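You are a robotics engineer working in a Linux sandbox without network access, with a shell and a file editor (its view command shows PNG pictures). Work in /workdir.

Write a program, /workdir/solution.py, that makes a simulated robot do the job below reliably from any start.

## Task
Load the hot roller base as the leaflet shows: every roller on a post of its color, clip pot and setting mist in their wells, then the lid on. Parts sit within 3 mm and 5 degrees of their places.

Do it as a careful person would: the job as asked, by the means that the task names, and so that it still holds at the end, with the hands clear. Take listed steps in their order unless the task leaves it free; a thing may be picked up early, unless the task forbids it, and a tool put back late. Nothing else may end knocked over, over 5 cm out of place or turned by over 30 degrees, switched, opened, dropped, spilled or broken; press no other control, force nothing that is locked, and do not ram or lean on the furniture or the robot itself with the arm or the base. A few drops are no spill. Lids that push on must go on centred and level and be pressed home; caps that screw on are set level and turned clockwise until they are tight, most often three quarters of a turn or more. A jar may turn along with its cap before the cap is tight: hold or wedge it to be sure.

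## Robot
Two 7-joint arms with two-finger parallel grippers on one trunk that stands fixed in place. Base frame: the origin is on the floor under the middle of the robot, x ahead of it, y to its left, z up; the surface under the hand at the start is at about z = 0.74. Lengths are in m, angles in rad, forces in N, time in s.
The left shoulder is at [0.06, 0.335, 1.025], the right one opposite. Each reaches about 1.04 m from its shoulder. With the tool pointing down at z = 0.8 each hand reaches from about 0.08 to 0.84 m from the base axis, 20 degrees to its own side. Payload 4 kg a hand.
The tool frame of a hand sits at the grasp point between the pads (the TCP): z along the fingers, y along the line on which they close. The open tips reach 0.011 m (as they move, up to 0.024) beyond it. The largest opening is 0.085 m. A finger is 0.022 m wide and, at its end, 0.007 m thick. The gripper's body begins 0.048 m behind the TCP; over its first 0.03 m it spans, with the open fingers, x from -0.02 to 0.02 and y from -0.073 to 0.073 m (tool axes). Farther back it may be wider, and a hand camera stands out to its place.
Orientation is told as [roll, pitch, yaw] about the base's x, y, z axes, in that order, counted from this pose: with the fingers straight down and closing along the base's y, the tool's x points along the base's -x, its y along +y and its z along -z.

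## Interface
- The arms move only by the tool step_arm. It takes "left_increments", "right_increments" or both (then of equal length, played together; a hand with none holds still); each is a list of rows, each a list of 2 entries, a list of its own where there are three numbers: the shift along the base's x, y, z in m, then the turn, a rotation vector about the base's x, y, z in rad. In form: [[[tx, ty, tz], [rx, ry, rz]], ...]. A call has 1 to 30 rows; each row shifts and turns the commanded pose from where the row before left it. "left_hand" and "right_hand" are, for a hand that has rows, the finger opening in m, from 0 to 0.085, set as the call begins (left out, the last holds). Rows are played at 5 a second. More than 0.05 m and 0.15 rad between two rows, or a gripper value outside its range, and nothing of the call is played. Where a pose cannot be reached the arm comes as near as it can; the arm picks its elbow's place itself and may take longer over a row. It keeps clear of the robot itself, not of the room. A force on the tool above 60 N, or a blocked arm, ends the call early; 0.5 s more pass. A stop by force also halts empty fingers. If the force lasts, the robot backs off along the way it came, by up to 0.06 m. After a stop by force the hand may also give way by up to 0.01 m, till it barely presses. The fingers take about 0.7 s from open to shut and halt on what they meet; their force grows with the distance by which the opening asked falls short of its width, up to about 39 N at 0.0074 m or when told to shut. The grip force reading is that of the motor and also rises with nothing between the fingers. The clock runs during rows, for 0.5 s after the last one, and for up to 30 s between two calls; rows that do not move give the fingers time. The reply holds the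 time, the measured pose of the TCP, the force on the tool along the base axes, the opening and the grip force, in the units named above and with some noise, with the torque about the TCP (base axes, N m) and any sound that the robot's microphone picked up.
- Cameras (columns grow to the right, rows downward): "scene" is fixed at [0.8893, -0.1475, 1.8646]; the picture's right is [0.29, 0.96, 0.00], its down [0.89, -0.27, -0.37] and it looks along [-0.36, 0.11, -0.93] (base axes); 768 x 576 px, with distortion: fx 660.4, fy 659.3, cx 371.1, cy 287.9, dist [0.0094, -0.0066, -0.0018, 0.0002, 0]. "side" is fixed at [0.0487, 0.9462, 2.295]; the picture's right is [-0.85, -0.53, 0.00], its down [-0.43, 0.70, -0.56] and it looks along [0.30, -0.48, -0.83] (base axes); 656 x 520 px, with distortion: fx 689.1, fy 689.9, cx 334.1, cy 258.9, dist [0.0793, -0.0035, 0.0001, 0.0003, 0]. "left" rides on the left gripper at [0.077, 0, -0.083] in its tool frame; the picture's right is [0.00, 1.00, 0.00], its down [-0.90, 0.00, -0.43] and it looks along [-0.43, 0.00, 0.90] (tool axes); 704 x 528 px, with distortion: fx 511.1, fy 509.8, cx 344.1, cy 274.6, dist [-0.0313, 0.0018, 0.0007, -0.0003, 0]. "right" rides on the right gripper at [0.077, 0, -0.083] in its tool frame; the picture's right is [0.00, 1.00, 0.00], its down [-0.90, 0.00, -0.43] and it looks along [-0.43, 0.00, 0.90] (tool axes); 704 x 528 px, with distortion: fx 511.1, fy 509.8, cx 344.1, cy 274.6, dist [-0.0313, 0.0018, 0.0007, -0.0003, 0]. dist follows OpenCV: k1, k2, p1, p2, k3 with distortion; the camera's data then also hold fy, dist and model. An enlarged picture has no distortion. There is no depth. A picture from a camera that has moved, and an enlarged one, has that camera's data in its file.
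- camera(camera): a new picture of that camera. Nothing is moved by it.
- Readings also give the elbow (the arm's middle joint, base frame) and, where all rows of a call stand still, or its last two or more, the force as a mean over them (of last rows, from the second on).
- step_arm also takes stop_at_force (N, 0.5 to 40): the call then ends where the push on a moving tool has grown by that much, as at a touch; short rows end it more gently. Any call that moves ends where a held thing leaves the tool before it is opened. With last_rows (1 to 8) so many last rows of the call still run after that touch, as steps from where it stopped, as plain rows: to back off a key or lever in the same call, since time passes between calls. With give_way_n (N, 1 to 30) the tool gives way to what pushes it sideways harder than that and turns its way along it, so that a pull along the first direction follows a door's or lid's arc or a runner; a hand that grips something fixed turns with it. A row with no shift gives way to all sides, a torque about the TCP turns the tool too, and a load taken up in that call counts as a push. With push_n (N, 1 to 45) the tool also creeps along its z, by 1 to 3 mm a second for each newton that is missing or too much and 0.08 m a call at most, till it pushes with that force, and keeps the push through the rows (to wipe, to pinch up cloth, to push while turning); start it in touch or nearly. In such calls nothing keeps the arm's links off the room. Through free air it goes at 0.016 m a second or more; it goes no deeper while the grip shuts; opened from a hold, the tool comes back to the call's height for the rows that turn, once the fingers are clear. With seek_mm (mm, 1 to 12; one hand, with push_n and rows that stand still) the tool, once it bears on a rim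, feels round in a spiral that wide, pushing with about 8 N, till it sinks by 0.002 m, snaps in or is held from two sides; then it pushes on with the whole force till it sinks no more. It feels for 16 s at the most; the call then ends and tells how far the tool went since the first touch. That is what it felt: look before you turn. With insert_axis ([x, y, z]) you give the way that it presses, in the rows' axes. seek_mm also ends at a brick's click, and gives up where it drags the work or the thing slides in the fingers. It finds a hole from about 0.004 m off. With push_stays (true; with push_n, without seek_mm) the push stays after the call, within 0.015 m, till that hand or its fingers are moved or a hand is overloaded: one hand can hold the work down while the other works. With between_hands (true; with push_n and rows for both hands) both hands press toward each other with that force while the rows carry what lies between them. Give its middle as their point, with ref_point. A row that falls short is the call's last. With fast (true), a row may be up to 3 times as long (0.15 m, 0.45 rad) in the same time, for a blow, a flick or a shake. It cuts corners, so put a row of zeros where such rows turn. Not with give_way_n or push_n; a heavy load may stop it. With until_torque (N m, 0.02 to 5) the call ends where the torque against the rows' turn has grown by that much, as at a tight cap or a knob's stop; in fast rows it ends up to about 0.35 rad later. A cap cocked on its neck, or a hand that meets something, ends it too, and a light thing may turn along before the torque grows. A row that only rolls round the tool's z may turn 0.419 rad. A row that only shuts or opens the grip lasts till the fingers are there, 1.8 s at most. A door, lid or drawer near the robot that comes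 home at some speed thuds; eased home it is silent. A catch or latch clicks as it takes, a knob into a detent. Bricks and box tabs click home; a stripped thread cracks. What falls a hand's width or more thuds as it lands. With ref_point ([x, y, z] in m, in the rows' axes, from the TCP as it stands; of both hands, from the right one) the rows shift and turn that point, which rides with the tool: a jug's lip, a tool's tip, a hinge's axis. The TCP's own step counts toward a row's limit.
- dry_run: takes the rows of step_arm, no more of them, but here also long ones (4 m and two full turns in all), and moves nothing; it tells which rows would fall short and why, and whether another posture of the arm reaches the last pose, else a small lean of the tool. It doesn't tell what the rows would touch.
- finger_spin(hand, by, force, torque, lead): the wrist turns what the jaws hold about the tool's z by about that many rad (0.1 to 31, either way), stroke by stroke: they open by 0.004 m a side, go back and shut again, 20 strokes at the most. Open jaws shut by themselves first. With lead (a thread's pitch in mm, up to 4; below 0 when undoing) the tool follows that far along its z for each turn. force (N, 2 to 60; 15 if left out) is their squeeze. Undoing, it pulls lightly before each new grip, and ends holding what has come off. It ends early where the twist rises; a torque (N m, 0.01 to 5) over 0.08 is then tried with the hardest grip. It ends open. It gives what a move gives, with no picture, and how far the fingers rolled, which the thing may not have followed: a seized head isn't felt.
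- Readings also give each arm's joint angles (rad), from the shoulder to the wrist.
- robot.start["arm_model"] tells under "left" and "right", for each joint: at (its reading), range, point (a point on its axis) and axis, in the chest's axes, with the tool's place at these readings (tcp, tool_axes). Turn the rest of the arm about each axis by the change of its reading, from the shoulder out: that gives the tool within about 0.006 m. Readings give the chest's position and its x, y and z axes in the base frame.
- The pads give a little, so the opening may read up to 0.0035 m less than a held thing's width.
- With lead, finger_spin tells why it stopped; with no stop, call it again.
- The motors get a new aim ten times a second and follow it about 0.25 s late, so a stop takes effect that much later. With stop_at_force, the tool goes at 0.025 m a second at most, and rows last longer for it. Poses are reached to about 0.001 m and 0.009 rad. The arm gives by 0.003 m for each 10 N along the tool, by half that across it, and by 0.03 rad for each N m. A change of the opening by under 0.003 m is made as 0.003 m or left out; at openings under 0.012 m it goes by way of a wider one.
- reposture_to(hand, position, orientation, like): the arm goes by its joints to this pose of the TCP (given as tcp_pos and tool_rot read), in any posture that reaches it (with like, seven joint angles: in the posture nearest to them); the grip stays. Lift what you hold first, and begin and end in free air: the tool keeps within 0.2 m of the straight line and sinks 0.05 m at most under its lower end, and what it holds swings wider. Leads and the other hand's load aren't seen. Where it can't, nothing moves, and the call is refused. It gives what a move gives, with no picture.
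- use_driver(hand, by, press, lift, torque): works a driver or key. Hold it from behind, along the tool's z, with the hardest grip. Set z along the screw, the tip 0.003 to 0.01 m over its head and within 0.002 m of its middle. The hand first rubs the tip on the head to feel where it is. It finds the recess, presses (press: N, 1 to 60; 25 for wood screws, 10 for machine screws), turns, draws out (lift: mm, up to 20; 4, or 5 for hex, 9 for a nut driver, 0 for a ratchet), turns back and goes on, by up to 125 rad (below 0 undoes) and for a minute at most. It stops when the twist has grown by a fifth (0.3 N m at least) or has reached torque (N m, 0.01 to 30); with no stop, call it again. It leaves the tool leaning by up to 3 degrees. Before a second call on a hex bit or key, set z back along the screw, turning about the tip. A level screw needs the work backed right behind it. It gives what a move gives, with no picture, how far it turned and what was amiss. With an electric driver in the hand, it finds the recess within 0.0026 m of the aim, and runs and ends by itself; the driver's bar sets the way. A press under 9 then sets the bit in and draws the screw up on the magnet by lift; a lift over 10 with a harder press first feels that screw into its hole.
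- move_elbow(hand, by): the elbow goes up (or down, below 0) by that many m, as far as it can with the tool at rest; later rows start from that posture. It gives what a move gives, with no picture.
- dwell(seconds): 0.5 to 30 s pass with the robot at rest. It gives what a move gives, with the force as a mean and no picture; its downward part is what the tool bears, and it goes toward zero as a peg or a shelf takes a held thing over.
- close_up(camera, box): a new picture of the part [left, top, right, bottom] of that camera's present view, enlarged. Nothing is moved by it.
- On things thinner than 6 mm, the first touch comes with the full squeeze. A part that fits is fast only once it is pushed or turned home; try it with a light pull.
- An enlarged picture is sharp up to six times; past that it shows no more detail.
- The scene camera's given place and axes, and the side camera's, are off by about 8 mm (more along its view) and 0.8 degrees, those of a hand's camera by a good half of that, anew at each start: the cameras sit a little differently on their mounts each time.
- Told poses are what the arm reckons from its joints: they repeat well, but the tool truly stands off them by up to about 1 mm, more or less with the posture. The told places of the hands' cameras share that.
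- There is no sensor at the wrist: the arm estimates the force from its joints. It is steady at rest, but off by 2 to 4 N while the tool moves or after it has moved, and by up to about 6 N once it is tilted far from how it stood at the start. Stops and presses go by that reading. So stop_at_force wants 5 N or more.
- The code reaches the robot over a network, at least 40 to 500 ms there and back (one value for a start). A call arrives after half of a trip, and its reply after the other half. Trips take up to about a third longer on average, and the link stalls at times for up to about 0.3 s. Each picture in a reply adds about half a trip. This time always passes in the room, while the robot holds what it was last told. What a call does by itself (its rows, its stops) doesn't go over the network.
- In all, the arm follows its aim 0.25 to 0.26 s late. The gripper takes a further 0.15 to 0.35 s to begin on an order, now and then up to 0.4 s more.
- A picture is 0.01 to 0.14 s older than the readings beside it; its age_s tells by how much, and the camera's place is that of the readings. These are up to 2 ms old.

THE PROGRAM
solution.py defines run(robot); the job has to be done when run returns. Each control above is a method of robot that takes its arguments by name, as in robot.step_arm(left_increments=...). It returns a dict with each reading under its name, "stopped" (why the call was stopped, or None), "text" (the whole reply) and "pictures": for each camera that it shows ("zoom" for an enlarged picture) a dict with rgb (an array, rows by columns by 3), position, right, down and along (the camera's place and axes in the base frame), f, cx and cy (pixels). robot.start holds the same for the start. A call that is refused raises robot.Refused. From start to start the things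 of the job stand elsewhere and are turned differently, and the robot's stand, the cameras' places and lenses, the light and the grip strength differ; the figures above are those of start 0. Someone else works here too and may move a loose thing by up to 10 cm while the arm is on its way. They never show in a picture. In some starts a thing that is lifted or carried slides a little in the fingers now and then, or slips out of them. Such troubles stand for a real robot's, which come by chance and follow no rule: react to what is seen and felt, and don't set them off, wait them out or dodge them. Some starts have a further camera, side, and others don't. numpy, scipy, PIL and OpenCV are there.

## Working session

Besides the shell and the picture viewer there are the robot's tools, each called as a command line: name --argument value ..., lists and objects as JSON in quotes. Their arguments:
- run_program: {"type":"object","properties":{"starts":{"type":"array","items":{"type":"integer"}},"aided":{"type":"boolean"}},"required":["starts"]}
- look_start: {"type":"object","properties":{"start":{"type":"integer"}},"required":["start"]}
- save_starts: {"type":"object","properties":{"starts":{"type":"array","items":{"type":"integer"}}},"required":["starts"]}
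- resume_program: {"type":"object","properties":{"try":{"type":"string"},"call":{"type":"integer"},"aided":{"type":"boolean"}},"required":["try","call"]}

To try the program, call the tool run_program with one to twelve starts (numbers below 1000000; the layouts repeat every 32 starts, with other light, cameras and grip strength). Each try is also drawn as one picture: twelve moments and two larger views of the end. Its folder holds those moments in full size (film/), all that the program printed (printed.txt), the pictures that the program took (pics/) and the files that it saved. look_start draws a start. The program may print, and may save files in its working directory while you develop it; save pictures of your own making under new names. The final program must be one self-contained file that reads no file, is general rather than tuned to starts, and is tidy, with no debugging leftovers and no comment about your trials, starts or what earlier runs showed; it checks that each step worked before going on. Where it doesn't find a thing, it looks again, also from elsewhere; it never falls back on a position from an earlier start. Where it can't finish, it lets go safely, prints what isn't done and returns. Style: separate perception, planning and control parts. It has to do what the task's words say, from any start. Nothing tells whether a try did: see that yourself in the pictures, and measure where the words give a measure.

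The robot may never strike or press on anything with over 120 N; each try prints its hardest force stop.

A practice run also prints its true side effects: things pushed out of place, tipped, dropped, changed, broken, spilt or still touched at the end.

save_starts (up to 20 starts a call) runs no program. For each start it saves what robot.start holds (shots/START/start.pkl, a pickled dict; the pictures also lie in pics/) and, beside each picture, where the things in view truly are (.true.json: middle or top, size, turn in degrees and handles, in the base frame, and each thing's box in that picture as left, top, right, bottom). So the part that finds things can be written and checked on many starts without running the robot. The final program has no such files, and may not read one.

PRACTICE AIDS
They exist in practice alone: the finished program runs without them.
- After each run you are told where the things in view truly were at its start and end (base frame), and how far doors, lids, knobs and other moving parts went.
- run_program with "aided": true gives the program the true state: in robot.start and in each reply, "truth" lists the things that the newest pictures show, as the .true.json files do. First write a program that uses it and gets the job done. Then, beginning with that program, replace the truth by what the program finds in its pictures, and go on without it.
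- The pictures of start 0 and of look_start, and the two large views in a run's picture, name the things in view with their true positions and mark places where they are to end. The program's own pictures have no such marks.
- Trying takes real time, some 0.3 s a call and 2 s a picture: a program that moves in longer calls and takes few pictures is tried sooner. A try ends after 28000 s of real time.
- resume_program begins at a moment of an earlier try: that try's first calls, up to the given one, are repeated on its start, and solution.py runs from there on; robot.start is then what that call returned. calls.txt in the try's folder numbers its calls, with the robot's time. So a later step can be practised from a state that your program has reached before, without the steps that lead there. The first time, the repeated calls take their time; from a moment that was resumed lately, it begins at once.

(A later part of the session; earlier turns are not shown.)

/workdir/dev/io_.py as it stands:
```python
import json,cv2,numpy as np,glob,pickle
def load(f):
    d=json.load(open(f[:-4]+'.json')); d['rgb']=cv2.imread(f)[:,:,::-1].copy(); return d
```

```bash
cd /workdir && cat src/c_planning.py src/d_control.py
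```

```text
# ======================================================================================
# Planning
# ======================================================================================

WRIST_BACK = 0.3095
WRIST_RANGE = (0.30, 0.712)
HEADING_RANGE = deg(115)
PLUMB_TILT = deg(25)        # the hand's camera then looks straight down
ROW_SHIFT, ROW_TURN = 0.04, 0.13
ROOM_TO_TAKE, ROOM_TO_LEAVE = 0.013, 0.008
AMPLE_CLEARANCE = 0.007
TALLEST = DECK_HEIGHT + LARGE.height
HEADROOM = 0.022


class Reach:
    """Which tool poses an arm can take, judged by where they put its wrist."""

    def __init__(self, shoulder):
        self.shoulder = shoulder

    def bearing(self, point):
        return np.arctan2(point[1] - self.shoulder[1], point[0] - self.shoulder[0])

    def headings(self, point, step=deg(5)):
        return self.bearing(point) + np.arange(-HEADING_RANGE, HEADING_RANGE + step / 2, step)

    def angles(self, tool):
        """Heading, tilt and roll, with the heading counted from the arm's own direction."""
        heading, tilt, roll = tool_angles(tool.R)
        return np.array([wrap(heading, self.bearing(tool.p)), tilt, roll])

    def twist(self, tool):
        return abs(self.angles(tool)[0] - self.bearing(tool.p))

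    def wrist(self, tool):
        return tool.p - WRIST_BACK * tool.axis - self.shoulder

    def allows(self, tool, lift=0.0):
        return all(WRIST_RANGE[0] <= np.linalg.norm(self.wrist(tool) + UP * rise) <= WRIST_RANGE[1]
                   for rise in (0.0, lift))

    def nearest(self, tool, slack=0.0):
        """The pose itself, or the nearest one at its height that the arm reaches."""
        wrist = self.wrist(tool)
        length = np.clip(np.linalg.norm(wrist), WRIST_RANGE[0] - slack, WRIST_RANGE[1] + slack)
        level = wrist * [1, 1, 0]
        return tool.shifted(unit(level) * np.sqrt(max(length ** 2 - wrist[2] ** 2, 0.01)) - level)

    def path(self, start, start_angles, goal, step=ROW_SHIFT):
        """Poses a row apart along the straight way to the goal, bent where that is out of reach."""
        swing = self.angles(goal) - start_angles
        count = int(max(1, np.ceil(np.linalg.norm(goal.p - start.p) / step),
                        np.ceil(np.linalg.norm(swing) / ROW_TURN)))
        while True:
            poses = [self.nearest(Pose(start.p + share * (goal.p - start.p),
                                       tool_axes(*(start_angles + share * swing))), 0.01)
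                     for share in np.arange(1, count) / count] + [goal]
            if count > 200 or all(np.linalg.norm(a.p - b.p) < 0.048 and a.angle_to(b) < 0.145
                                  for a, b in zip([start] + poses, poses)):
                return poses
            count += 1 + count // 5


# ---- looking --------------------------------------------------------------------------

def looking_at(target, distance, heading, tilt):
    axes = tool_axes(heading, tilt)
    return Pose(target - axes @ CAMERA_IN_TOOL.apply([0, 0, distance]), axes)


def plan_look(reach, target, distance, heading=None):
    """A pose from which the camera sees the target, from as straight above as the arm reaches."""
    heading = reach.bearing(target) if heading is None else heading
    poses = [looking_at(target, distance, heading, tilt) for tilt in deg([25, 32, 18, 39, 46])]
    return next((pose for pose in poses if reach.allows(pose)), reach.nearest(poses[-1]))


def plan_calibration(reach, target, count=5):
    """Poses that look at the target from directions as unlike as the arm reaches."""
    poses = [looking_at(target, 0.31, reach.bearing(target) + heading, tilt)
             for heading in deg([-60, -40, -20, 0, 20, 40, 60]) for tilt in deg([5, 15, 25, 35, 45, 55, 65])]
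    poses = [pose for pose in poses if reach.allows(pose) and pose.p[2] > target[2] + 0.13]
    least_tilt = min(reach.angles(pose)[1] for pose in poses)
    poses = [pose for pose in poses if reach.angles(pose)[1] < least_tilt + deg(45)]
    chosen = [min(poses, key=lambda pose: reach.angles(pose)[0] + 3 * reach.angles(pose)[1])]
    while len(chosen) < count:
        chosen.append(max(poses, key=lambda pose: min(pose.angle_to(other) for other in chosen)))
    return sorted(chosen, key=lambda pose: reach.angles(pose)[0])


def search_places(reach, level):
    """Points that together cover the table as far as an arm sees it, its own side first."""
    side = np.sign(reach.shoulder[1])
    return [np.array([x, side * y, level]) for x, y in
            ((0.54, 0.36), (0.74, 0.33), (0.60, 0.10), (0.62, 0.58), (0.40, 0.15), (0.42, 0.55),
             (0.80, 0.10), (0.52, -0.10))]


def parking(reach, table):
    place = np.array([0.40, np.sign(reach.shoulder[1]) * 0.55, table + 0.30])
    return Pose(place, tool_axes(reach.bearing(place), PLUMB_TILT))


# ---- room for the hand ----------------------------------------------------------------

def box_points(low, high, spacing=0.009):
    axes = [np.linspace(a, b, 2 + int((b - a) / spacing)) for a, b in zip(low, high)]
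    grid = np.stack(np.meshgrid(*axes), -1).reshape(-1, 3)
    return grid[np.any(np.isclose(grid, low) | np.isclose(grid, high), 1)]


PALM_POINTS = np.vstack([box_points((-0.02, -0.04, -0.075), (0.02, 0.04, -0.048)),
                         box_points((-0.056, -0.04, -0.125), (0.06, 0.04, -0.074), 0.014),
                         box_points((0.06, -0.025, -0.125), (0.102, 0.025, -0.070), 0.014)])


def hand_points(opening):
    slabs = finger_slabs(opening)
    layers = np.vstack([np.linspace(a, b, 1 + int((a[3] - b[3]) / 0.006), endpoint=False)
                        for a, b in zip(slabs, slabs[1:])] + [slabs[-1:]])
    fingers = [[share * half, side * y, z] for half, inner, outer, z in layers
               for share in (-1, -0.35, 0.35, 1) for y in (inner, outer) for side in (1, -1)]
    return np.vstack([fingers, PALM_POINTS])


class Obstacles:
    """All that stands on the table, as upright columns and blocks."""

    def __init__(self, scene, without=None):
        columns = scene.base_columns()
        if isinstance(without, Slot):
            columns = columns[np.linalg.norm(columns[:, :2] - scene.base.apply(without.mouth)[:2], axis=1) > 0.01]
        self.columns = np.vstack([columns, scene.loose_columns(without), scene.clutter])
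        self.blocks = [(scene.base, DECK_HALF), (scene.base.shifted(-UP * DECK_STEP), BASE_HALF)]
        if scene.lid is not None:
            self.blocks += [(scene.lid, HANDLE_HALF), (scene.lid.shifted(-UP * HANDLE_HEIGHT), LID_HALF)]
        self.table = scene.table

    def clearance(self, points, enough=0.02):
        """How far these points stay from everything, when they come straight down."""
        points = points[points[:, 2] < self.table + TALLEST + enough]
        if len(points) == 0:
            return enough
        low, high = points.min(0) - 0.03 - enough, points.max(0) + 0.03 + enough
        columns = self.columns[np.all((self.columns[:, :2] > low[:2]) & (self.columns[:, :2] < high[:2]), 1)]
        aside = np.hypot(points[:, :1] - columns[:, 0], points[:, 1:2] - columns[:, 1]) - columns[:, 3]
        gaps = [np.maximum(aside, points[:, 2:] - columns[:, 2]).min(initial=enough)]
        for pose, half in self.blocks:
            local = pose.local(points)
            gaps.append(np.maximum((np.abs(local[:, :2]) - half).max(1), local[:, 2]).min())
        return min(gaps)


# ---- taking and placing round parts ---------------------------------------------------

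@dataclass
class Plan:
    tool: Pose
    clearance: float
    merit: float


def usual_hold(kind, tilt):
    """An upright part in the frame of a tool that holds it at this tilt."""
    return Pose(-UP * kind.grip, tool_axes(0, tilt)).inverse()


def upright_tool(hold, top, heading):
    """The tool pose that stands a held part upright with its top at this point."""
    x, y, z = hold.axis
    axes = tool_axes(heading, np.arctan2(x, -z), -np.arcsin(y))
    return Pose(top - axes @ hold.p, axes)


def carrying_height(table, kind):
    """Where the top of a carried part has to be for its foot to pass over everything."""
    return table + TALLEST + HEADROOM + kind.height


def plan_upright(reach, obstacles, kind, hold, top, room, avoid=()):
    """The best heading at which to take or leave an upright part; None if none is in reach."""
    points = hand_points(2 * kind.radius + room)
    lift = carrying_height(obstacles.table, kind) - top[2]
    plans = []
    for heading in reach.headings(top):
        tool = upright_tool(hold, top, heading)
        if reach.allows(tool, lift):
            clearance = obstacles.clearance(tool.apply(points))
            tried = sum(abs(wrap(heading - other)) < deg(30) for other in avoid)
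            merit = min(clearance, AMPLE_CLEARANCE) - 0.0012 * abs(heading - reach.bearing(top)) - 0.004 * tried
            plans.append(Plan(tool, clearance, merit))
    return max(plans, key=lambda plan: plan.merit, default=None)


def plan_fetch(reach, scene, thing, slot, avoid=()):
    """How to take an upright part so that it can also be put into the slot."""
    kind, plans = thing.kind, []
    around_thing, around_slot = Obstacles(scene, thing), Obstacles(scene, slot)
    for tilt in deg([25, 18, 32, 10, 38, 2, 44]):
        hold = usual_hold(kind, tilt)
        take = plan_upright(reach, around_thing, kind, hold, thing.pose.p, ROOM_TO_TAKE, avoid)
        leave = take and plan_upright(reach, around_slot, kind, hold, scene.base.apply(slot.seat), ROOM_TO_LEAVE)
        if leave:
            plans.append(Plan(take.tool, min(take.clearance, leave.clearance),
                              min(take.merit, leave.merit) - 0.005 * abs(tilt - PLUMB_TILT)))
            if plans[-1].clearance > 0.7 * AMPLE_CLEARANCE and not avoid:
                break
    return max(plans, key=lambda plan: plan.merit, default=None)


# ---- the lid --------------------------------------------------------------------------

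def lid_places(base):
    """The lid fits either way round."""
    return [base @ LID_ON_BASE @ Pose.level([0, 0, 0], yaw) for yaw in (0, np.pi)]


def lid_lift(table, lid):
    return table + TALLEST + HEADROOM + LID_HEIGHT - lid.p[2]


def lid_grip(quarter_turns, tilt):
    """A tool on the lid's handle, in the lid's frame, and the handle's width between its pads."""
    axes = tool_axes(quarter_turns * np.pi / 2, tilt)
    width = 2 * HANDLE_HALF[1 - quarter_turns % 2]
    tip = finger_reach(width)
    depth = tip * np.cos(tilt) + 0.011 * abs(np.sin(tilt))
    return Pose(-(tip - 0.008) * axes[:, 2] * [1, 1, 0] + UP * (depth - HANDLE_HEIGHT + 0.002), axes), width


def plan_lid_place(reach, scene, grip):
    """Of the lid's places, the one that this grip reaches best, or None."""
    places = [place for place in lid_places(scene.base) if reach.twist(place @ grip) <= HEADING_RANGE
              and reach.allows(place @ grip, lid_lift(scene.table, place))]
    return min(places, key=lambda place: reach.twist(place @ grip), default=None)


def plan_lid(reach, scene):
    """A grip that reaches the lid both where it is and on the base, with its width, or None."""
    options = []
    for quarter_turns in range(4):
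        for tilt in deg(np.arange(-15, 50, 5)):
            grip, width = lid_grip(quarter_turns, tilt)
            tool = scene.lid @ grip
            if (reach.twist(tool) <= HEADING_RANGE and reach.allows(tool, lid_lift(scene.table, scene.lid))
                    and plan_lid_place(reach, scene, grip)):
                cost = abs(tilt - deg(20)) + 0.6 * (quarter_turns % 2) + 0.1 * reach.twist(tool)
                options.append((cost, grip, width))
    return min(options, key=lambda option: option[0])[1:] if options else None


def lid_offset(base, lid):
    """How far the lid is from its place: its middle, sideways and in height, and its turn."""
    local = (base @ LID_ON_BASE).inverse() @ lid
    return np.linalg.norm(local.p[:2]), local.p[2], max(abs(wrap(local.yaw, 0, np.pi)), local.lean)


# ======================================================================================
# Control
# ======================================================================================

TOOL_AT_ZERO = np.diag([-1.0, 1.0, -1.0])
SHOULDER_ON_CHEST = {"left": [0.06, 0.335, 0.0], "right": [0.06, -0.335, 0.0]}
LAST_JOINT_SENSE = {"left": -1, "right": 1}
STILL_ROW = [[0.0, 0.0, 0.0], [0.0, 0.0, 0.0]]
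ROWS_PER_CALL = 30
SQUEEZE = 0.007
ARM_GIVE = 0.0003


class Setback(Exception):
    """A step went wrong in a way that another try may mend."""


class Stuck(Exception):
    """The job cannot go on."""


class Arm:
    """One arm with its gripper and its camera."""

    def __init__(self, robot, side):
        self.robot, self.side = robot, side
        chest = Pose(robot.start["chest position"], np.array(robot.start["chest axes"]).T)
        self.reach = Reach(chest.apply(SHOULDER_ON_CHEST[side]))
        self.mount, self.gains = np.zeros(6), np.ones(3, np.float32)
        self.trim = Pose([0, 0, 0])     # from the tool as read to the tool as the pictures place it
        self.gripped = None             # width of what the fingers hold
        self._read(robot.start)

    def _read(self, reply):
        def reading(name):
            return np.array(reply[f"{self.side}_{name}"], float)

        axes = Rotation.from_euler("xyz", reading("tool_rot")).as_matrix() @ TOOL_AT_ZERO
        self.as_read = Pose(reading("tcp_pos"), axes)
        self.pose = self.as_read @ self.trim
        self.force, self.gap = reading("force"), float(reading("finger_gap"))
        # The last joint tells which way round the hand has come to its heading.
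        self.angles = tool_angles(self.pose.R)
        twist = LAST_JOINT_SENSE[self.side] * reading("joint angles")[6]
        self.angles[0] = wrap(self.angles[0], self.reach.bearing(self.pose.p) + twist)

    def _play(self, poses, rest=1, opening=None, force=None):
        """Go through poses a row apart and rest. Returns why the robot stopped early, if it did."""
        rows = [[(b.p - a.p).tolist(), Rotation.from_matrix(b.R @ a.R.T).as_rotvec().tolist()]
                for a, b in zip([self.pose] + poses, poses)] + [STILL_ROW] * rest
        options = {} if force is None else {"stop_at_force": force}
        if opening is not None:
            options[f"{self.side}_hand"] = float(np.clip(opening, 0, FULL_OPENING))
        for first in range(0, len(rows), ROWS_PER_CALL):
            try:
                reply = self.robot.step_arm(**{f"{self.side}_increments": rows[first:first + ROWS_PER_CALL]}, **options)
            except self.robot.Refused as refusal:
                raise Setback(f"a move was refused: {refusal}") from None
            self._read(reply)
            self._check_grip(reply["stopped"] or "")
            if reply["stopped"]:
                return reply["stopped"]
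        return None

    def _check_grip(self, stopped):
        if self.gripped is not None and ("left the tool" in stopped or self.gap < self.gripped - 0.0045):
            self.gripped = None
            raise Setback("it slipped out of the fingers")

    def _path(self, goal, step=ROW_SHIFT):
        return self.reach.path(self.pose, self.angles, goal, step)

    def move(self, goal, opening=None, step=ROW_SHIFT):
        """Go straight to a pose through free air."""
        stopped = self._play(self._path(goal, step), opening=opening)
        if stopped:
            raise Setback(f"the {self.side} arm was stopped: {stopped}")
        if np.linalg.norm(self.pose.p - goal.p) > 0.012 or self.pose.angle_to(goal) > 0.08:
            raise Setback(f"the {self.side} arm fell short of a pose")

    def settle(self, goal, shift=0.0005, angle=0.007):
        """Go to a pose and trim what is left of the error."""
        for _ in range(3):
            self.move(goal, step=0.02)
            if np.linalg.norm(self.pose.p - goal.p) < shift and self.pose.angle_to(goal) < angle:
                return

    def rise(self, height, step=ROW_SHIFT):
        if self.pose.p[2] < height - 0.003:
            self.move(self.reach.nearest(self.pose.at_height(height), 0.01), step=step)

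    def travel(self, goal, height, opening=None):
        """Go up to this height, across, and down to the goal."""
        self.rise(height)
        above = self.reach.nearest(goal.at_height(max(height, goal.p[2])), 0.01)
        self.move(above, opening)
        if np.linalg.norm(above.p - goal.p) > 0.001:
            self.move(goal, step=0.025)

    def feel_to(self, goal, force):
        """Go slowly toward a pose until something pushes back. Returns whether it did."""
        return self._play(self._path(goal, 0.005), rest=0, force=force) is not None

    def ease_off(self):
        """Take the push off what the hand has been pressed onto."""
        self._play([self.pose.shifted(UP * (0.0008 + ARM_GIVE * np.clip(self.force[2], 0, 15)))])

    def grip(self, width):
        """Shut the fingers on a thing of this width."""
        self._play([], rest=5, opening=width - SQUEEZE)
        if not -0.004 < self.gap - width < 0.003:
            self.release(width + ROOM_TO_TAKE)
            raise Setback("the fingers did not close on it")
        self.gripped = width

    def release(self, opening):
        self.gripped = None
        for _ in range(3):
            self._play([], rest=4, opening=opening)
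            if self.gap > min(opening, FULL_OPENING) - 0.003:
                return

    def look(self):
        view = self.view_of(self.robot.camera(camera=self.side)["pictures"][self.side])
        self.trim, self.pose = self.as_read.inverse() @ view.tool, view.tool
        return view

    def view_of(self, picture):
        return View(picture, self.mount, self.gains, self.gap)
```

```bash
cd /workdir && cat src/e_job.py; cat dev/devtail.py; cat dev/lib.py; cat dev/show.py
```

```text
# ======================================================================================
# The job
# ======================================================================================

TRIES = 7
TOUCH_FORCE = 8.0
SEATING_FORCE = 14.0
HOVER = 0.06
OVERVIEW = 0.40


class Job:
    def __init__(self, robot):
        self.arms = [Arm(robot, side) for side in ("left", "right")]
        self.arm = None         # the one that is at work; the other is parked
        self.scene = Scene()
        self.hold = None        # what the arm carries: its kind, and its pose in the tool's frame
        self.origin = None      # the tool pose at which it was taken
        self.lid_is_on = False

    def run(self):
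        self.prepare()
        for kind in KINDS:
            while self.scene.open_slots(kind):
                self.persist(f"the {kind.name}", self.load, kind)
        self.persist("the check of the load", self.check_load)
        self.persist("the lid", self.put_lid_on)

    def persist(self, name, step, *arguments):
        """Do a step, starting it afresh after each setback."""
        for _ in range(TRIES):
            try:
                return step(*arguments)
            except Setback as setback:
                print(f"{name}: {setback}; trying again")
                self.free_hand()
        raise Stuck(f"{name} did not work out")

    def left_to_do(self):
        counts = [(len(self.scene.open_slots(kind)), kind.name) for kind in KINDS]
        return [f"{count} x {name}" for count, name in counts if count] + ([] if self.lid_is_on else ["lid"])

    # ---- getting about ----------------------------------------------------------------

    @property
    def clear_height(self):
        """A height of the tool at which it, and what it carries, passes over everything."""
        hanging = 0.03
        if self.arm.gripped and self.hold:
            kind, hold = self.hold
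            hanging = max(hanging, (LID_HEIGHT if kind is None else kind.height) - (self.arm.pose.R @ hold.p)[2])
        return self.scene.table + TALLEST + HEADROOM + hanging

    def go(self, goal, opening=None):
        self.arm.travel(goal, self.clear_height, opening)

    def park(self):
        self.go(parking(self.arm.reach, self.scene.table))

    def use(self, arm):
        if self.arm not in (None, arm):
            self.park()
        self.arm = arm

    def nearest_arm(self, point):
        return min(self.arms, key=lambda arm: np.linalg.norm(arm.reach.shoulder - point))

    def look(self):
        view = self.arm.look()
        if self.arm.gripped and self.hold:
            kind, hold = self.hold
            pose = view.tool @ hold
            view.hide(handle_hull(pose, 0.002) if kind is None else part_hull(kind, pose, 0.001))
        return view

    def look_at(self, target, distance=OVERVIEW, heading=None):
        self.go(plan_look(self.arm.reach, target, distance, heading))
        return self.look()

    def free_hand(self):
        """Put back what the hand still holds, and lift it clear."""
        arm = self.arm
        try:
            if arm.gripped:
                width = arm.gripped
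                self.go(self.origin.shifted(UP * 0.025))
                arm.feel_to(self.origin.shifted(-UP * 0.003), TOUCH_FORCE)
                arm.ease_off()
                arm.release(width + ROOM_TO_LEAVE)
            elif self.hold:
                arm.release(arm.gap + SQUEEZE + ROOM_TO_LEAVE)
            self.hold = None
            arm.rise(self.clear_height)
        except Setback as setback:
            print(f"freeing the hand: {setback}")

    # ---- finding things ---------------------------------------------------------------

    def prepare(self):
        """Clear the view, set up both cameras on the base, and find the loose parts."""
        for self.arm in self.arms:
            self.persist("parking", self.park)
        for arm in reversed(self.arms):
            self.use(arm)
            self.persist(f"setting up the {arm.side} camera", self.calibrate)
        self.persist("the survey", self.survey, lambda: all(
            len(self.scene.loose(kind)) >= len(self.scene.open_slots(kind)) for kind in KINDS))

    def search_base(self, free_tilt=False):
        """Find the base, wherever it stands, and measure it from above."""
        scene = self.scene
        level = scene.table + DECK_HEIGHT
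        places = sorted(search_places(self.arm.reach, level), key=lambda place: abs(place[1]) + abs(place[0] - 0.6))
        for place in ([] if scene.base is None else [scene.base.p]) + places:
            for _ in range(3):
                view = self.look_at(place)
                if free_tilt:
                    self.arm.gains = white_balance([view.picture])
                    view = self.arm.view_of(view.picture)
                fit = find_base(view, scene, free_tilt)
                if fit is None:
                    break
                if np.linalg.norm((fit.pose.p - place)[:2]) < 0.07:
                    scene.base = Pose.level([*fit.pose.p[:2], level], fit.pose.yaw)
                    return
                place = fit.pose.at_height(level).p
        raise Setback("the base is not to be seen")

    def calibrate(self):
        """Learn how the camera really sits on the hand, from the base seen from several sides."""
        arm, scene = self.arm, self.scene
        arm.mount = np.zeros(6)
        self.search_base(free_tilt=True)
        views = []
        for pose in plan_calibration(arm.reach, scene.base.p):
            self.go(pose)
            views.append(arm.look())
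        arm.gains = white_balance([view.picture for view in views])
        views = [arm.view_of(view.picture) for view in views]
        found = [(view, find_base(view, scene, free_tilt=True)) for view in views]
        found = [(view, fit.pose) for view, fit in found if fit and fit.hits.sum() > 150]
        if len(found) < 3:
            raise Setback("too few views show the base")
        mount, base, error = solve_mount(*zip(*found))
        if error > 1.5:
            raise Setback("the views of the base disagree")
        arm.mount, scene.base = mount, base

    def survey(self, enough):
        """Look over the table, place by place, until enough has been found."""
        scene, first = self.scene, self.arm
        for arm in sorted(self.arms, key=lambda arm: arm is not first):
            for place in search_places(arm.reach, scene.table + LARGE.height):
                self.use(arm)
                view = self.look_at(place)
                note_things(scene, view)
                scene.clutter = np.vstack([scene.clutter, find_clutter(view, scene.table)])
                if enough():
                    return

    def follow_base(self, view):
        """Update the base from a view. Returns whether it stands about where it was."""
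        fit = track_base(view, self.scene, self.scene.base, 0.003)
        if fit.support() < 0.5 or fit.hits.sum() < 30:
            return False
        self.scene.base = fit.pose
        return True

    # ---- rollers, pot and mist --------------------------------------------------------

    def load(self, kind):
        """Put one part of this kind into one of its slots."""
        slot = max(self.scene.open_slots(kind), key=lambda slot: self.scene.base.apply(slot.mouth)[0])
        self.fetch(slot)
        self.insert(slot)

    def choose(self, slot, avoid):
        """The arm, the part and the grasp that suit the slot best."""
        scene, kind = self.scene, slot.kind
        if not scene.loose(kind):
            self.survey(lambda: scene.loose(kind))
        for arm in sorted(self.arms, key=lambda arm: arm is not self.arm):
            plans = [(thing, plan_fetch(arm.reach, scene, thing, slot, avoid.get(thing, ())))
                     for thing in scene.loose(kind)]
            plans = [(thing, plan) for thing, plan in plans if plan and plan.clearance > -0.002]
            if plans:
                return (arm, *max(plans, key=lambda item: item[1].merit))
        raise Setback("none is to be had")

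    def fetch(self, slot):
        """Take a part for the slot, after a close look at it and at what stands round it."""
        scene, kind, avoid = self.scene, slot.kind, {}
        opening = 2 * kind.radius + ROOM_TO_TAKE
        for _ in range(6):
            arm, thing, plan = self.choose(slot, avoid)
            self.use(arm)
            top = thing.pose.p
            self.go(plan.tool.shifted(UP * (HOVER + kind.grip)), opening)
            if thing not in note_things(scene, self.look()):
                if len(avoid.setdefault(thing, [])) > 1 and thing in scene.things:
                    scene.things.remove(thing)
                avoid[thing].append(arm.angles[0])
                continue
            tool = plan.tool.shifted(thing.pose.p - top)
            clearance = Obstacles(scene, thing).clearance(tool.apply(hand_points(opening)))
            if np.linalg.norm(thing.pose.p - top) < 0.008 and clearance > min(plan.clearance - 0.001, 0.003):
                break
        else:
            raise Setback("it is not where it was seen")
        arm.move(tool.shifted(UP * 0.04), step=0.02)
        if arm.feel_to(tool, TOUCH_FORCE) and arm.pose.p[2] > tool.p[2] + 0.003:
            raise Setback("the fingers met something on the way down")
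        arm.grip(2 * kind.radius)
        scene.things.remove(thing)
        self.origin = arm.pose
        self.hold = kind, arm.pose.inverse() @ Pose(arm.pose.p + UP * kind.grip)
        arm.rise(self.clear_height, step=0.025)
        self.measure_hold()

    def measure_hold(self):
        kind, hold = self.hold
        view = self.arm.look()
        fit = track_held(view, kind, view.tool @ hold)
        if fit.support(0) < 0.5:
            raise Setback("it does not sit in the fingers as it should")
        self.hold = kind, view.tool.inverse() @ fit.pose

    def hover_over(self, slot):
        """Bring the held part over its slot and see that both are as thought. Returns the heading."""
        arm, scene, kind = self.arm, self.scene, slot.kind
        for _ in range(4):
            hold, seat = self.hold[1], scene.base.apply(slot.seat)
            plan = plan_upright(arm.reach, Obstacles(scene, slot), kind, hold, seat, ROOM_TO_LEAVE)
            if plan is None or plan.clearance < -0.002:
                raise Setback("the hand has no room at its place")
            self.go(plan.tool.shifted(UP * (carrying_height(scene.table, kind) - seat[2])))
            view = self.look()
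            if not self.follow_base(view):
                self.search_base()
            elif has_slid(arm.view_of(view.picture), kind, view.tool @ hold):
                # Over another row, the part's outline stands out against other colours.
                arm.move(arm.reach.nearest(arm.pose.shifted(scene.base.R[:, 1] * (0.055 if slot.y < 0 else -0.055))))
                self.measure_hold()
            else:
                return tool_angles(plan.tool.R)[0]
        raise Setback("it will not stay put over its place")

    def insert(self, slot):
        """Lower the held part into its slot, let go once it is home, and see that it sits there."""
        arm, scene, kind = self.arm, self.scene, slot.kind
        for miss in ((0, 0), (0, 0), (1, 0), (-1, 0), (0, 1), (0, -1)):
            heading = self.hover_over(slot)
            hold, seat = self.hold[1], scene.base.apply(slot.seat)
            tool = upright_tool(hold, seat + turn(UP * heading) @ [*miss, 0] * 0.002, heading)
            depth = slot.entry + kind.height - slot.seat[2]
            arm.settle(tool.shifted(UP * (depth + 0.007)))
            for force in (TOUCH_FORCE, SEATING_FORCE):
                arm.feel_to(tool.shifted(-UP * 0.004), force)
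                short = arm.pose.p[2] - tool.p[2]
                if short < 0.004 or short > depth - 0.004 and arm.force[2] > 4:
                    break
            if short < 0.004:
                break
        else:
            raise Setback("it does not go in")
        arm.ease_off()
        arm.release(2 * kind.radius + ROOM_TO_LEAVE)
        self.hold = None
        scene.filled.add(slot)
        arm.rise(self.clear_height + 0.01, step=0.025)
        if slot_is_filled(self.look(), scene.base, slot) is False:
            scene.filled.remove(slot)
            raise Setback("it did not stay in its place")

    def check_load(self):
        """See from above that every part is in its place."""
        scene = self.scene
        unseen = set(SLOTS)
        for turned in deg([0, 60, -60]):
            heading = self.arm.reach.bearing(scene.base.p) + turned
            view = self.look_at(scene.base.p + UP * LARGE.height, 0.33, heading)
            if not self.follow_base(view):
                self.search_base()
                continue
            unseen -= {slot for slot in unseen if slot_is_filled(view, scene.base, slot)}
            if not unseen:
                return
        print("not seen in place:", [slot.kind.name for slot in unseen])

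    # ---- the lid ----------------------------------------------------------------------

    def search_lid(self):
        scene = self.scene
        heights = scene.table + LID_HEIGHT + np.array([0.0, DECK_HEIGHT - DECK_STEP])
        for arm in reversed(self.arms):
            self.use(arm)
            places = search_places(arm.reach, heights[0])
            for place in ([] if scene.lid is None else [scene.lid.p]) + places:
                view = self.look_at(place, 0.36)
                fits = [fit for fit in (find_lid(view, height) for height in heights) if fit]
                if fits:
                    scene.lid = max(fits, key=lambda fit: fit.hits.sum()).pose
                    return
        raise Setback("it is not to be seen")

    def put_lid_on(self):
        self.search_lid()
        self.fetch_lid()
        self.seat_lid()
        self.check_lid()

    def fetch_lid(self):
        arm, scene = self.arm, self.scene
        plan = plan_lid(arm.reach, scene)
        if plan is None:
            raise Setback("it is out of reach")
        grip, width = plan
        self.go((scene.lid @ grip).shifted(UP * 0.07), width + 0.02)
        fit = track_lid([self.look()], scene.lid, 0.003)
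        if fit.support(0) < 0.5:
            raise Setback("it is not where it was seen")
        scene.lid = fit.pose
        tool = scene.lid @ grip
        arm.settle(tool.shifted(UP * 0.03))
        if arm.feel_to(tool, TOUCH_FORCE) and arm.pose.p[2] > tool.p[2] + 0.003:
            raise Setback("the fingers met something on the way down")
        arm.grip(width)
        self.origin = arm.pose
        self.hold = None, arm.pose.inverse() @ scene.lid
        arm.rise(self.clear_height, step=0.02)

    def seat_lid(self):
        arm, scene = self.arm, self.scene
        width = arm.gripped
        for _ in range(4):
            place = plan_lid_place(arm.reach, scene, self.hold[1].inverse())
            if place is None:
                raise Setback("the base is out of reach")
            self.go((place @ self.hold[1].inverse()).shifted(UP * lid_lift(scene.table, place)))
            if not self.follow_base(self.look()):
                self.search_base()
                continue
            for height in (0.045, 0.02):
                view = arm.look()
                fit = track_held_lid(view, view.tool @ self.hold[1])
                self.hold = None, view.tool.inverse() @ fit.pose
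                self.follow_base(view)
                place = min(lid_places(scene.base), key=place.angle_to)
                tool = place @ self.hold[1].inverse()
                arm.settle(tool.shifted(UP * height), angle=0.004)
            arm.feel_to(tool.shifted(-UP * 0.004), SEATING_FORCE)
            if arm.pose.p[2] - tool.p[2] < 0.004:
                break
        else:
            raise Setback("it does not go on")
        arm.ease_off()
        arm.release(width + ROOM_TO_TAKE)
        scene.lid, self.hold = place, None
        arm.rise(arm.pose.p[2] + 0.06, step=0.02)

    def check_lid(self):
        scene = self.scene
        view = self.look_at(scene.lid.p, 0.30, self.arm.angles[0])
        fit = track_lid([view], scene.lid, 0.003)
        scene.lid = fit.pose
        aside, above, askew = lid_offset(scene.base, scene.lid)
        if fit.support(0) < 0.5 or aside > 0.0022 or askew > deg(2):
            raise Setback("it does not sit in its place")
        self.lid_is_on = True


def run(robot):
    job = Job(robot)
    try:
        job.run()
    except Stuck as reason:
        print(f"Giving up: {reason}.")
    job.free_hand()
    job.park()
    print("Not done: " + ", ".join(job.left_to_do()) if job.left_to_do() else "The base is loaded and the lid is on.")


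# ---- development logging ----
import functools, time, traceback, sys
_LOG = []
_state = dict(n=0, t=0.0, truth={})
def _log(*a):
    _LOG.append(f"[{_state['n']:3d} {_state['t']:6.1f}] " + ' '.join(str(x) for x in a))
def _f(v, k=1000, d=1): return '(' + ' '.join(f'{x*k:.{d}f}' for x in np.ravel(v)) + ')'
class _Spy:
    def __init__(s, r):
        s.r = r; s.start = r.start; s.Refused = r.Refused; s._truth(r.start)
    def _truth(s, r):
        T = r.get('truth') or []
        _state['now'] = T
        for t in T:
            old = _state['truth'].setdefault(t['name'], [])
            key = (*t['centre'], t['tilt'])
            if not any(np.abs(np.array(key[:3]) - o[:3]).max() < 0.0025 and abs(key[3] - o[3]) < 3 for o in old):
                old.append(np.array(key))
                if _state['n']: _log('    TRUTH', t['name'], t['centre'], 'yaw', t['yaw'], 'tilt', t['tilt'])
    def __getattr__(s, name):
        def call(**k):
            r = getattr(s.r, name)(**k); _state['n'] += 1; _state['t'] = r.get('time_s', _state['t'])
            if name == 'step_arm':
                side = 'left' if 'left_increments' in k else 'right'
                extra = [l for l in r['text'].split('\n') if not l.startswith(('left_', 'right_', 'chest', 'time', 'truth')) and 'allow a turn' not in l and l.strip()]
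                aim = _state.setdefault(side, np.array(s.start[side + '_tcp_pos'])) + np.sum([x[0] for x in k[side + '_increments']], 0)
                e = np.array(r[side + '_tcp_pos']) - aim
                _state[side] = np.array(r[side + '_tcp_pos']) if r['stopped'] or extra else aim
                _log(side[0], 'e', _f(e), len(k[side + '_increments']), 'F' if 'stop_at_force' in k else '', _f(r[side + '_tcp_pos']), 'f', _f(r[side + '_force'], 1), 'gap', r[side + '_finger_gap'], r['stopped'] or '', ' '.join(extra)[:150])
            else:
                _log(name, *k.values()); s._truth(r)
            return r
        return call
def _wrap(name, show, owner=None):
    f = getattr(owner, name) if owner else globals()[name]
    @functools.wraps(f)
    def g(*a, **k):
        r = f(*a, **k)
        try: _log('  ', name, show(r, *a, **k))
        except Exception as e: _log('  ', name, 'logerr', repr(e))
        return r
    setattr(owner, name, g) if owner else globals().__setitem__(name, g)
def _fit(f): return 'None' if f is None else f"{_f(f.pose.p)} yaw {np.degrees(f.pose.yaw):.2f} ax {_f(f.pose.axis[:2],57.3)} hits {int(f.hits.sum())}/{int(f.seen.sum())} first {int(f.hits[0])}/{int(f.seen[0])}"
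for _n in ('find_base', 'find_lid', 'track_lid'): _wrap(_n, lambda r, *a, **k: _fit(r))
_wrap('track_held', lambda r, v, k, e: f"{k.name} {_fit(r)} d {_f((r.pose.p-e.p)@v.tool.R)}")
_wrap('track_held_lid', lambda r, v, e: f"{_fit(r)} {r.hits} {r.seen} d {_f((r.pose.p-e.p)@e.R)} sp {_f(r.spread,1000,2)}")
_wrap('has_slid', lambda r, *a: r)
_wrap('slot_is_filled', lambda r, v, b, s: f"{SLOTS.index(s)} {r}")
_wrap('white_balance', lambda r, p: _f(r,1,3))
_wrap('solve_mount', lambda r, v, b: f"n {len(v)} {_f(r[0])} base {_f(r[1].p)} {np.degrees(r[1].yaw):.2f} err {r[2]:.2f}")
_wrap('note_things', lambda r, s, v: f"shown {len(r)} known " + ''.join(str(len(s.loose(k))) for k in KINDS))
_wrap('lid_offset', lambda r, *a: _f(r))
_wrap('follow_base', lambda r, j, v: f"{r} {_f(j.scene.base.p)} {np.degrees(j.scene.base.yaw):.2f}", Job)
_wrap('choose', lambda r, j, s, *a: f"slot {SLOTS.index(s)} {r[0].side} {r[1].kind.name} {_f(r[1].pose.p)} angles {_f(tool_angles(r[2].tool.R),57.3,0)} clear {r[2].clearance*1000:.1f}", Job)
_print = print
def print(*a):
    _log('PRINT', *a); _print(f"[{_state['n']} {_state['t']:.0f}s]", *a)
_run = run
def run(robot):
    t0 = time.process_time()
    try: _run(_Spy(robot))
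    except Exception:
        _log(traceback.format_exc()); _print(traceback.format_exc()[-700:])
    _print(f"calls {_state['n']} sim {_state['t']:.0f} cpu {time.process_time()-t0:.0f}")
    open('log.txt', 'w').write('\n'.join(_LOG) + '\n')
import sys,os,glob,json,pickle,time
sys.path.insert(0,'/workdir/dev')
src=''.join(open(f).read() for f in sorted(glob.glob('/workdir/src/[a-e]_*.py')))
open('/tmp/core_mod.py','w').write(src); sys.path.insert(0,'/tmp')
from core_mod import *
from io_ import load
def mkview(f,mount=np.zeros(6),gains=np.ones(3,np.float32),opening=0.085):
    return View(load(f),mount,gains,opening)
def pics(run,cam): return [f for f in sorted(glob.glob(f'/workdir/runs/{run}/pics/*_{cam}.png')) if '/000_' not in f]
def truth(s):
    th={}
    for f in glob.glob(f'/workdir/shots/{s%32}/pics/*.true.json'):
        for t in json.load(open(f))['things']: th[(t['name'],tuple(t['centre']))]=t
    return list(th.values())
def draw(view,pose,outline,im=None,col=(0,255,0)):
    im=np.clip(view.rgb[:,:,::-1],0,255).astype(np.uint8).copy() if im is None else im
    for e in outline(pose.local(view.pose.p)):
        for u,v in view.project(pose.apply(e.points)): cv2.circle(im,(int(round(u)),int(round(v))),1,col,-1)
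    return im
def sheet(ims,cols,out='/workdir/dev/t.png',s=1.0):
    ims=[cv2.resize(i,None,fx=s,fy=s,interpolation=cv2.INTER_AREA) for i in ims]
    while len(ims)%cols: ims.append(ims[0]*0)
    cv2.imwrite(out,np.vstack([np.hstack(ims[i:i+cols]) for i in range(0,len(ims),cols)]))
def picmap(run):
    d=glob.glob(f'/workdir/runs/{run}*')[0]
    calls=[int(l.split()[0]) for l in open(d+'/calls.txt') if l.strip().endswith('camera')]
    fs=[f for f in sorted(glob.glob(d+'/pics/*.png'),key=lambda f:int(os.path.basename(f).split('_')[0])) if '/000_' not in f]
    return dict(zip(calls,fs))
import sys; sys.path.insert(0,'/workdir/dev')
from lib import *
ims=[]; run=None; S=0.7; cols=3
for a in sys.argv[1:]:
    if a.startswith('s='): S=float(a[2:])
    elif a.startswith('c='): cols=int(a[2:])
    elif '_' in a: run=a; M=picmap(a)
    else:
        im=cv2.imread(M[int(a)]); cv2.putText(im,f'{run}:{a}',(5,22),0,0.8,(0,255,255),2); ims.append(im)
sheet(ims,min(cols,len(ims)),s=S)
```

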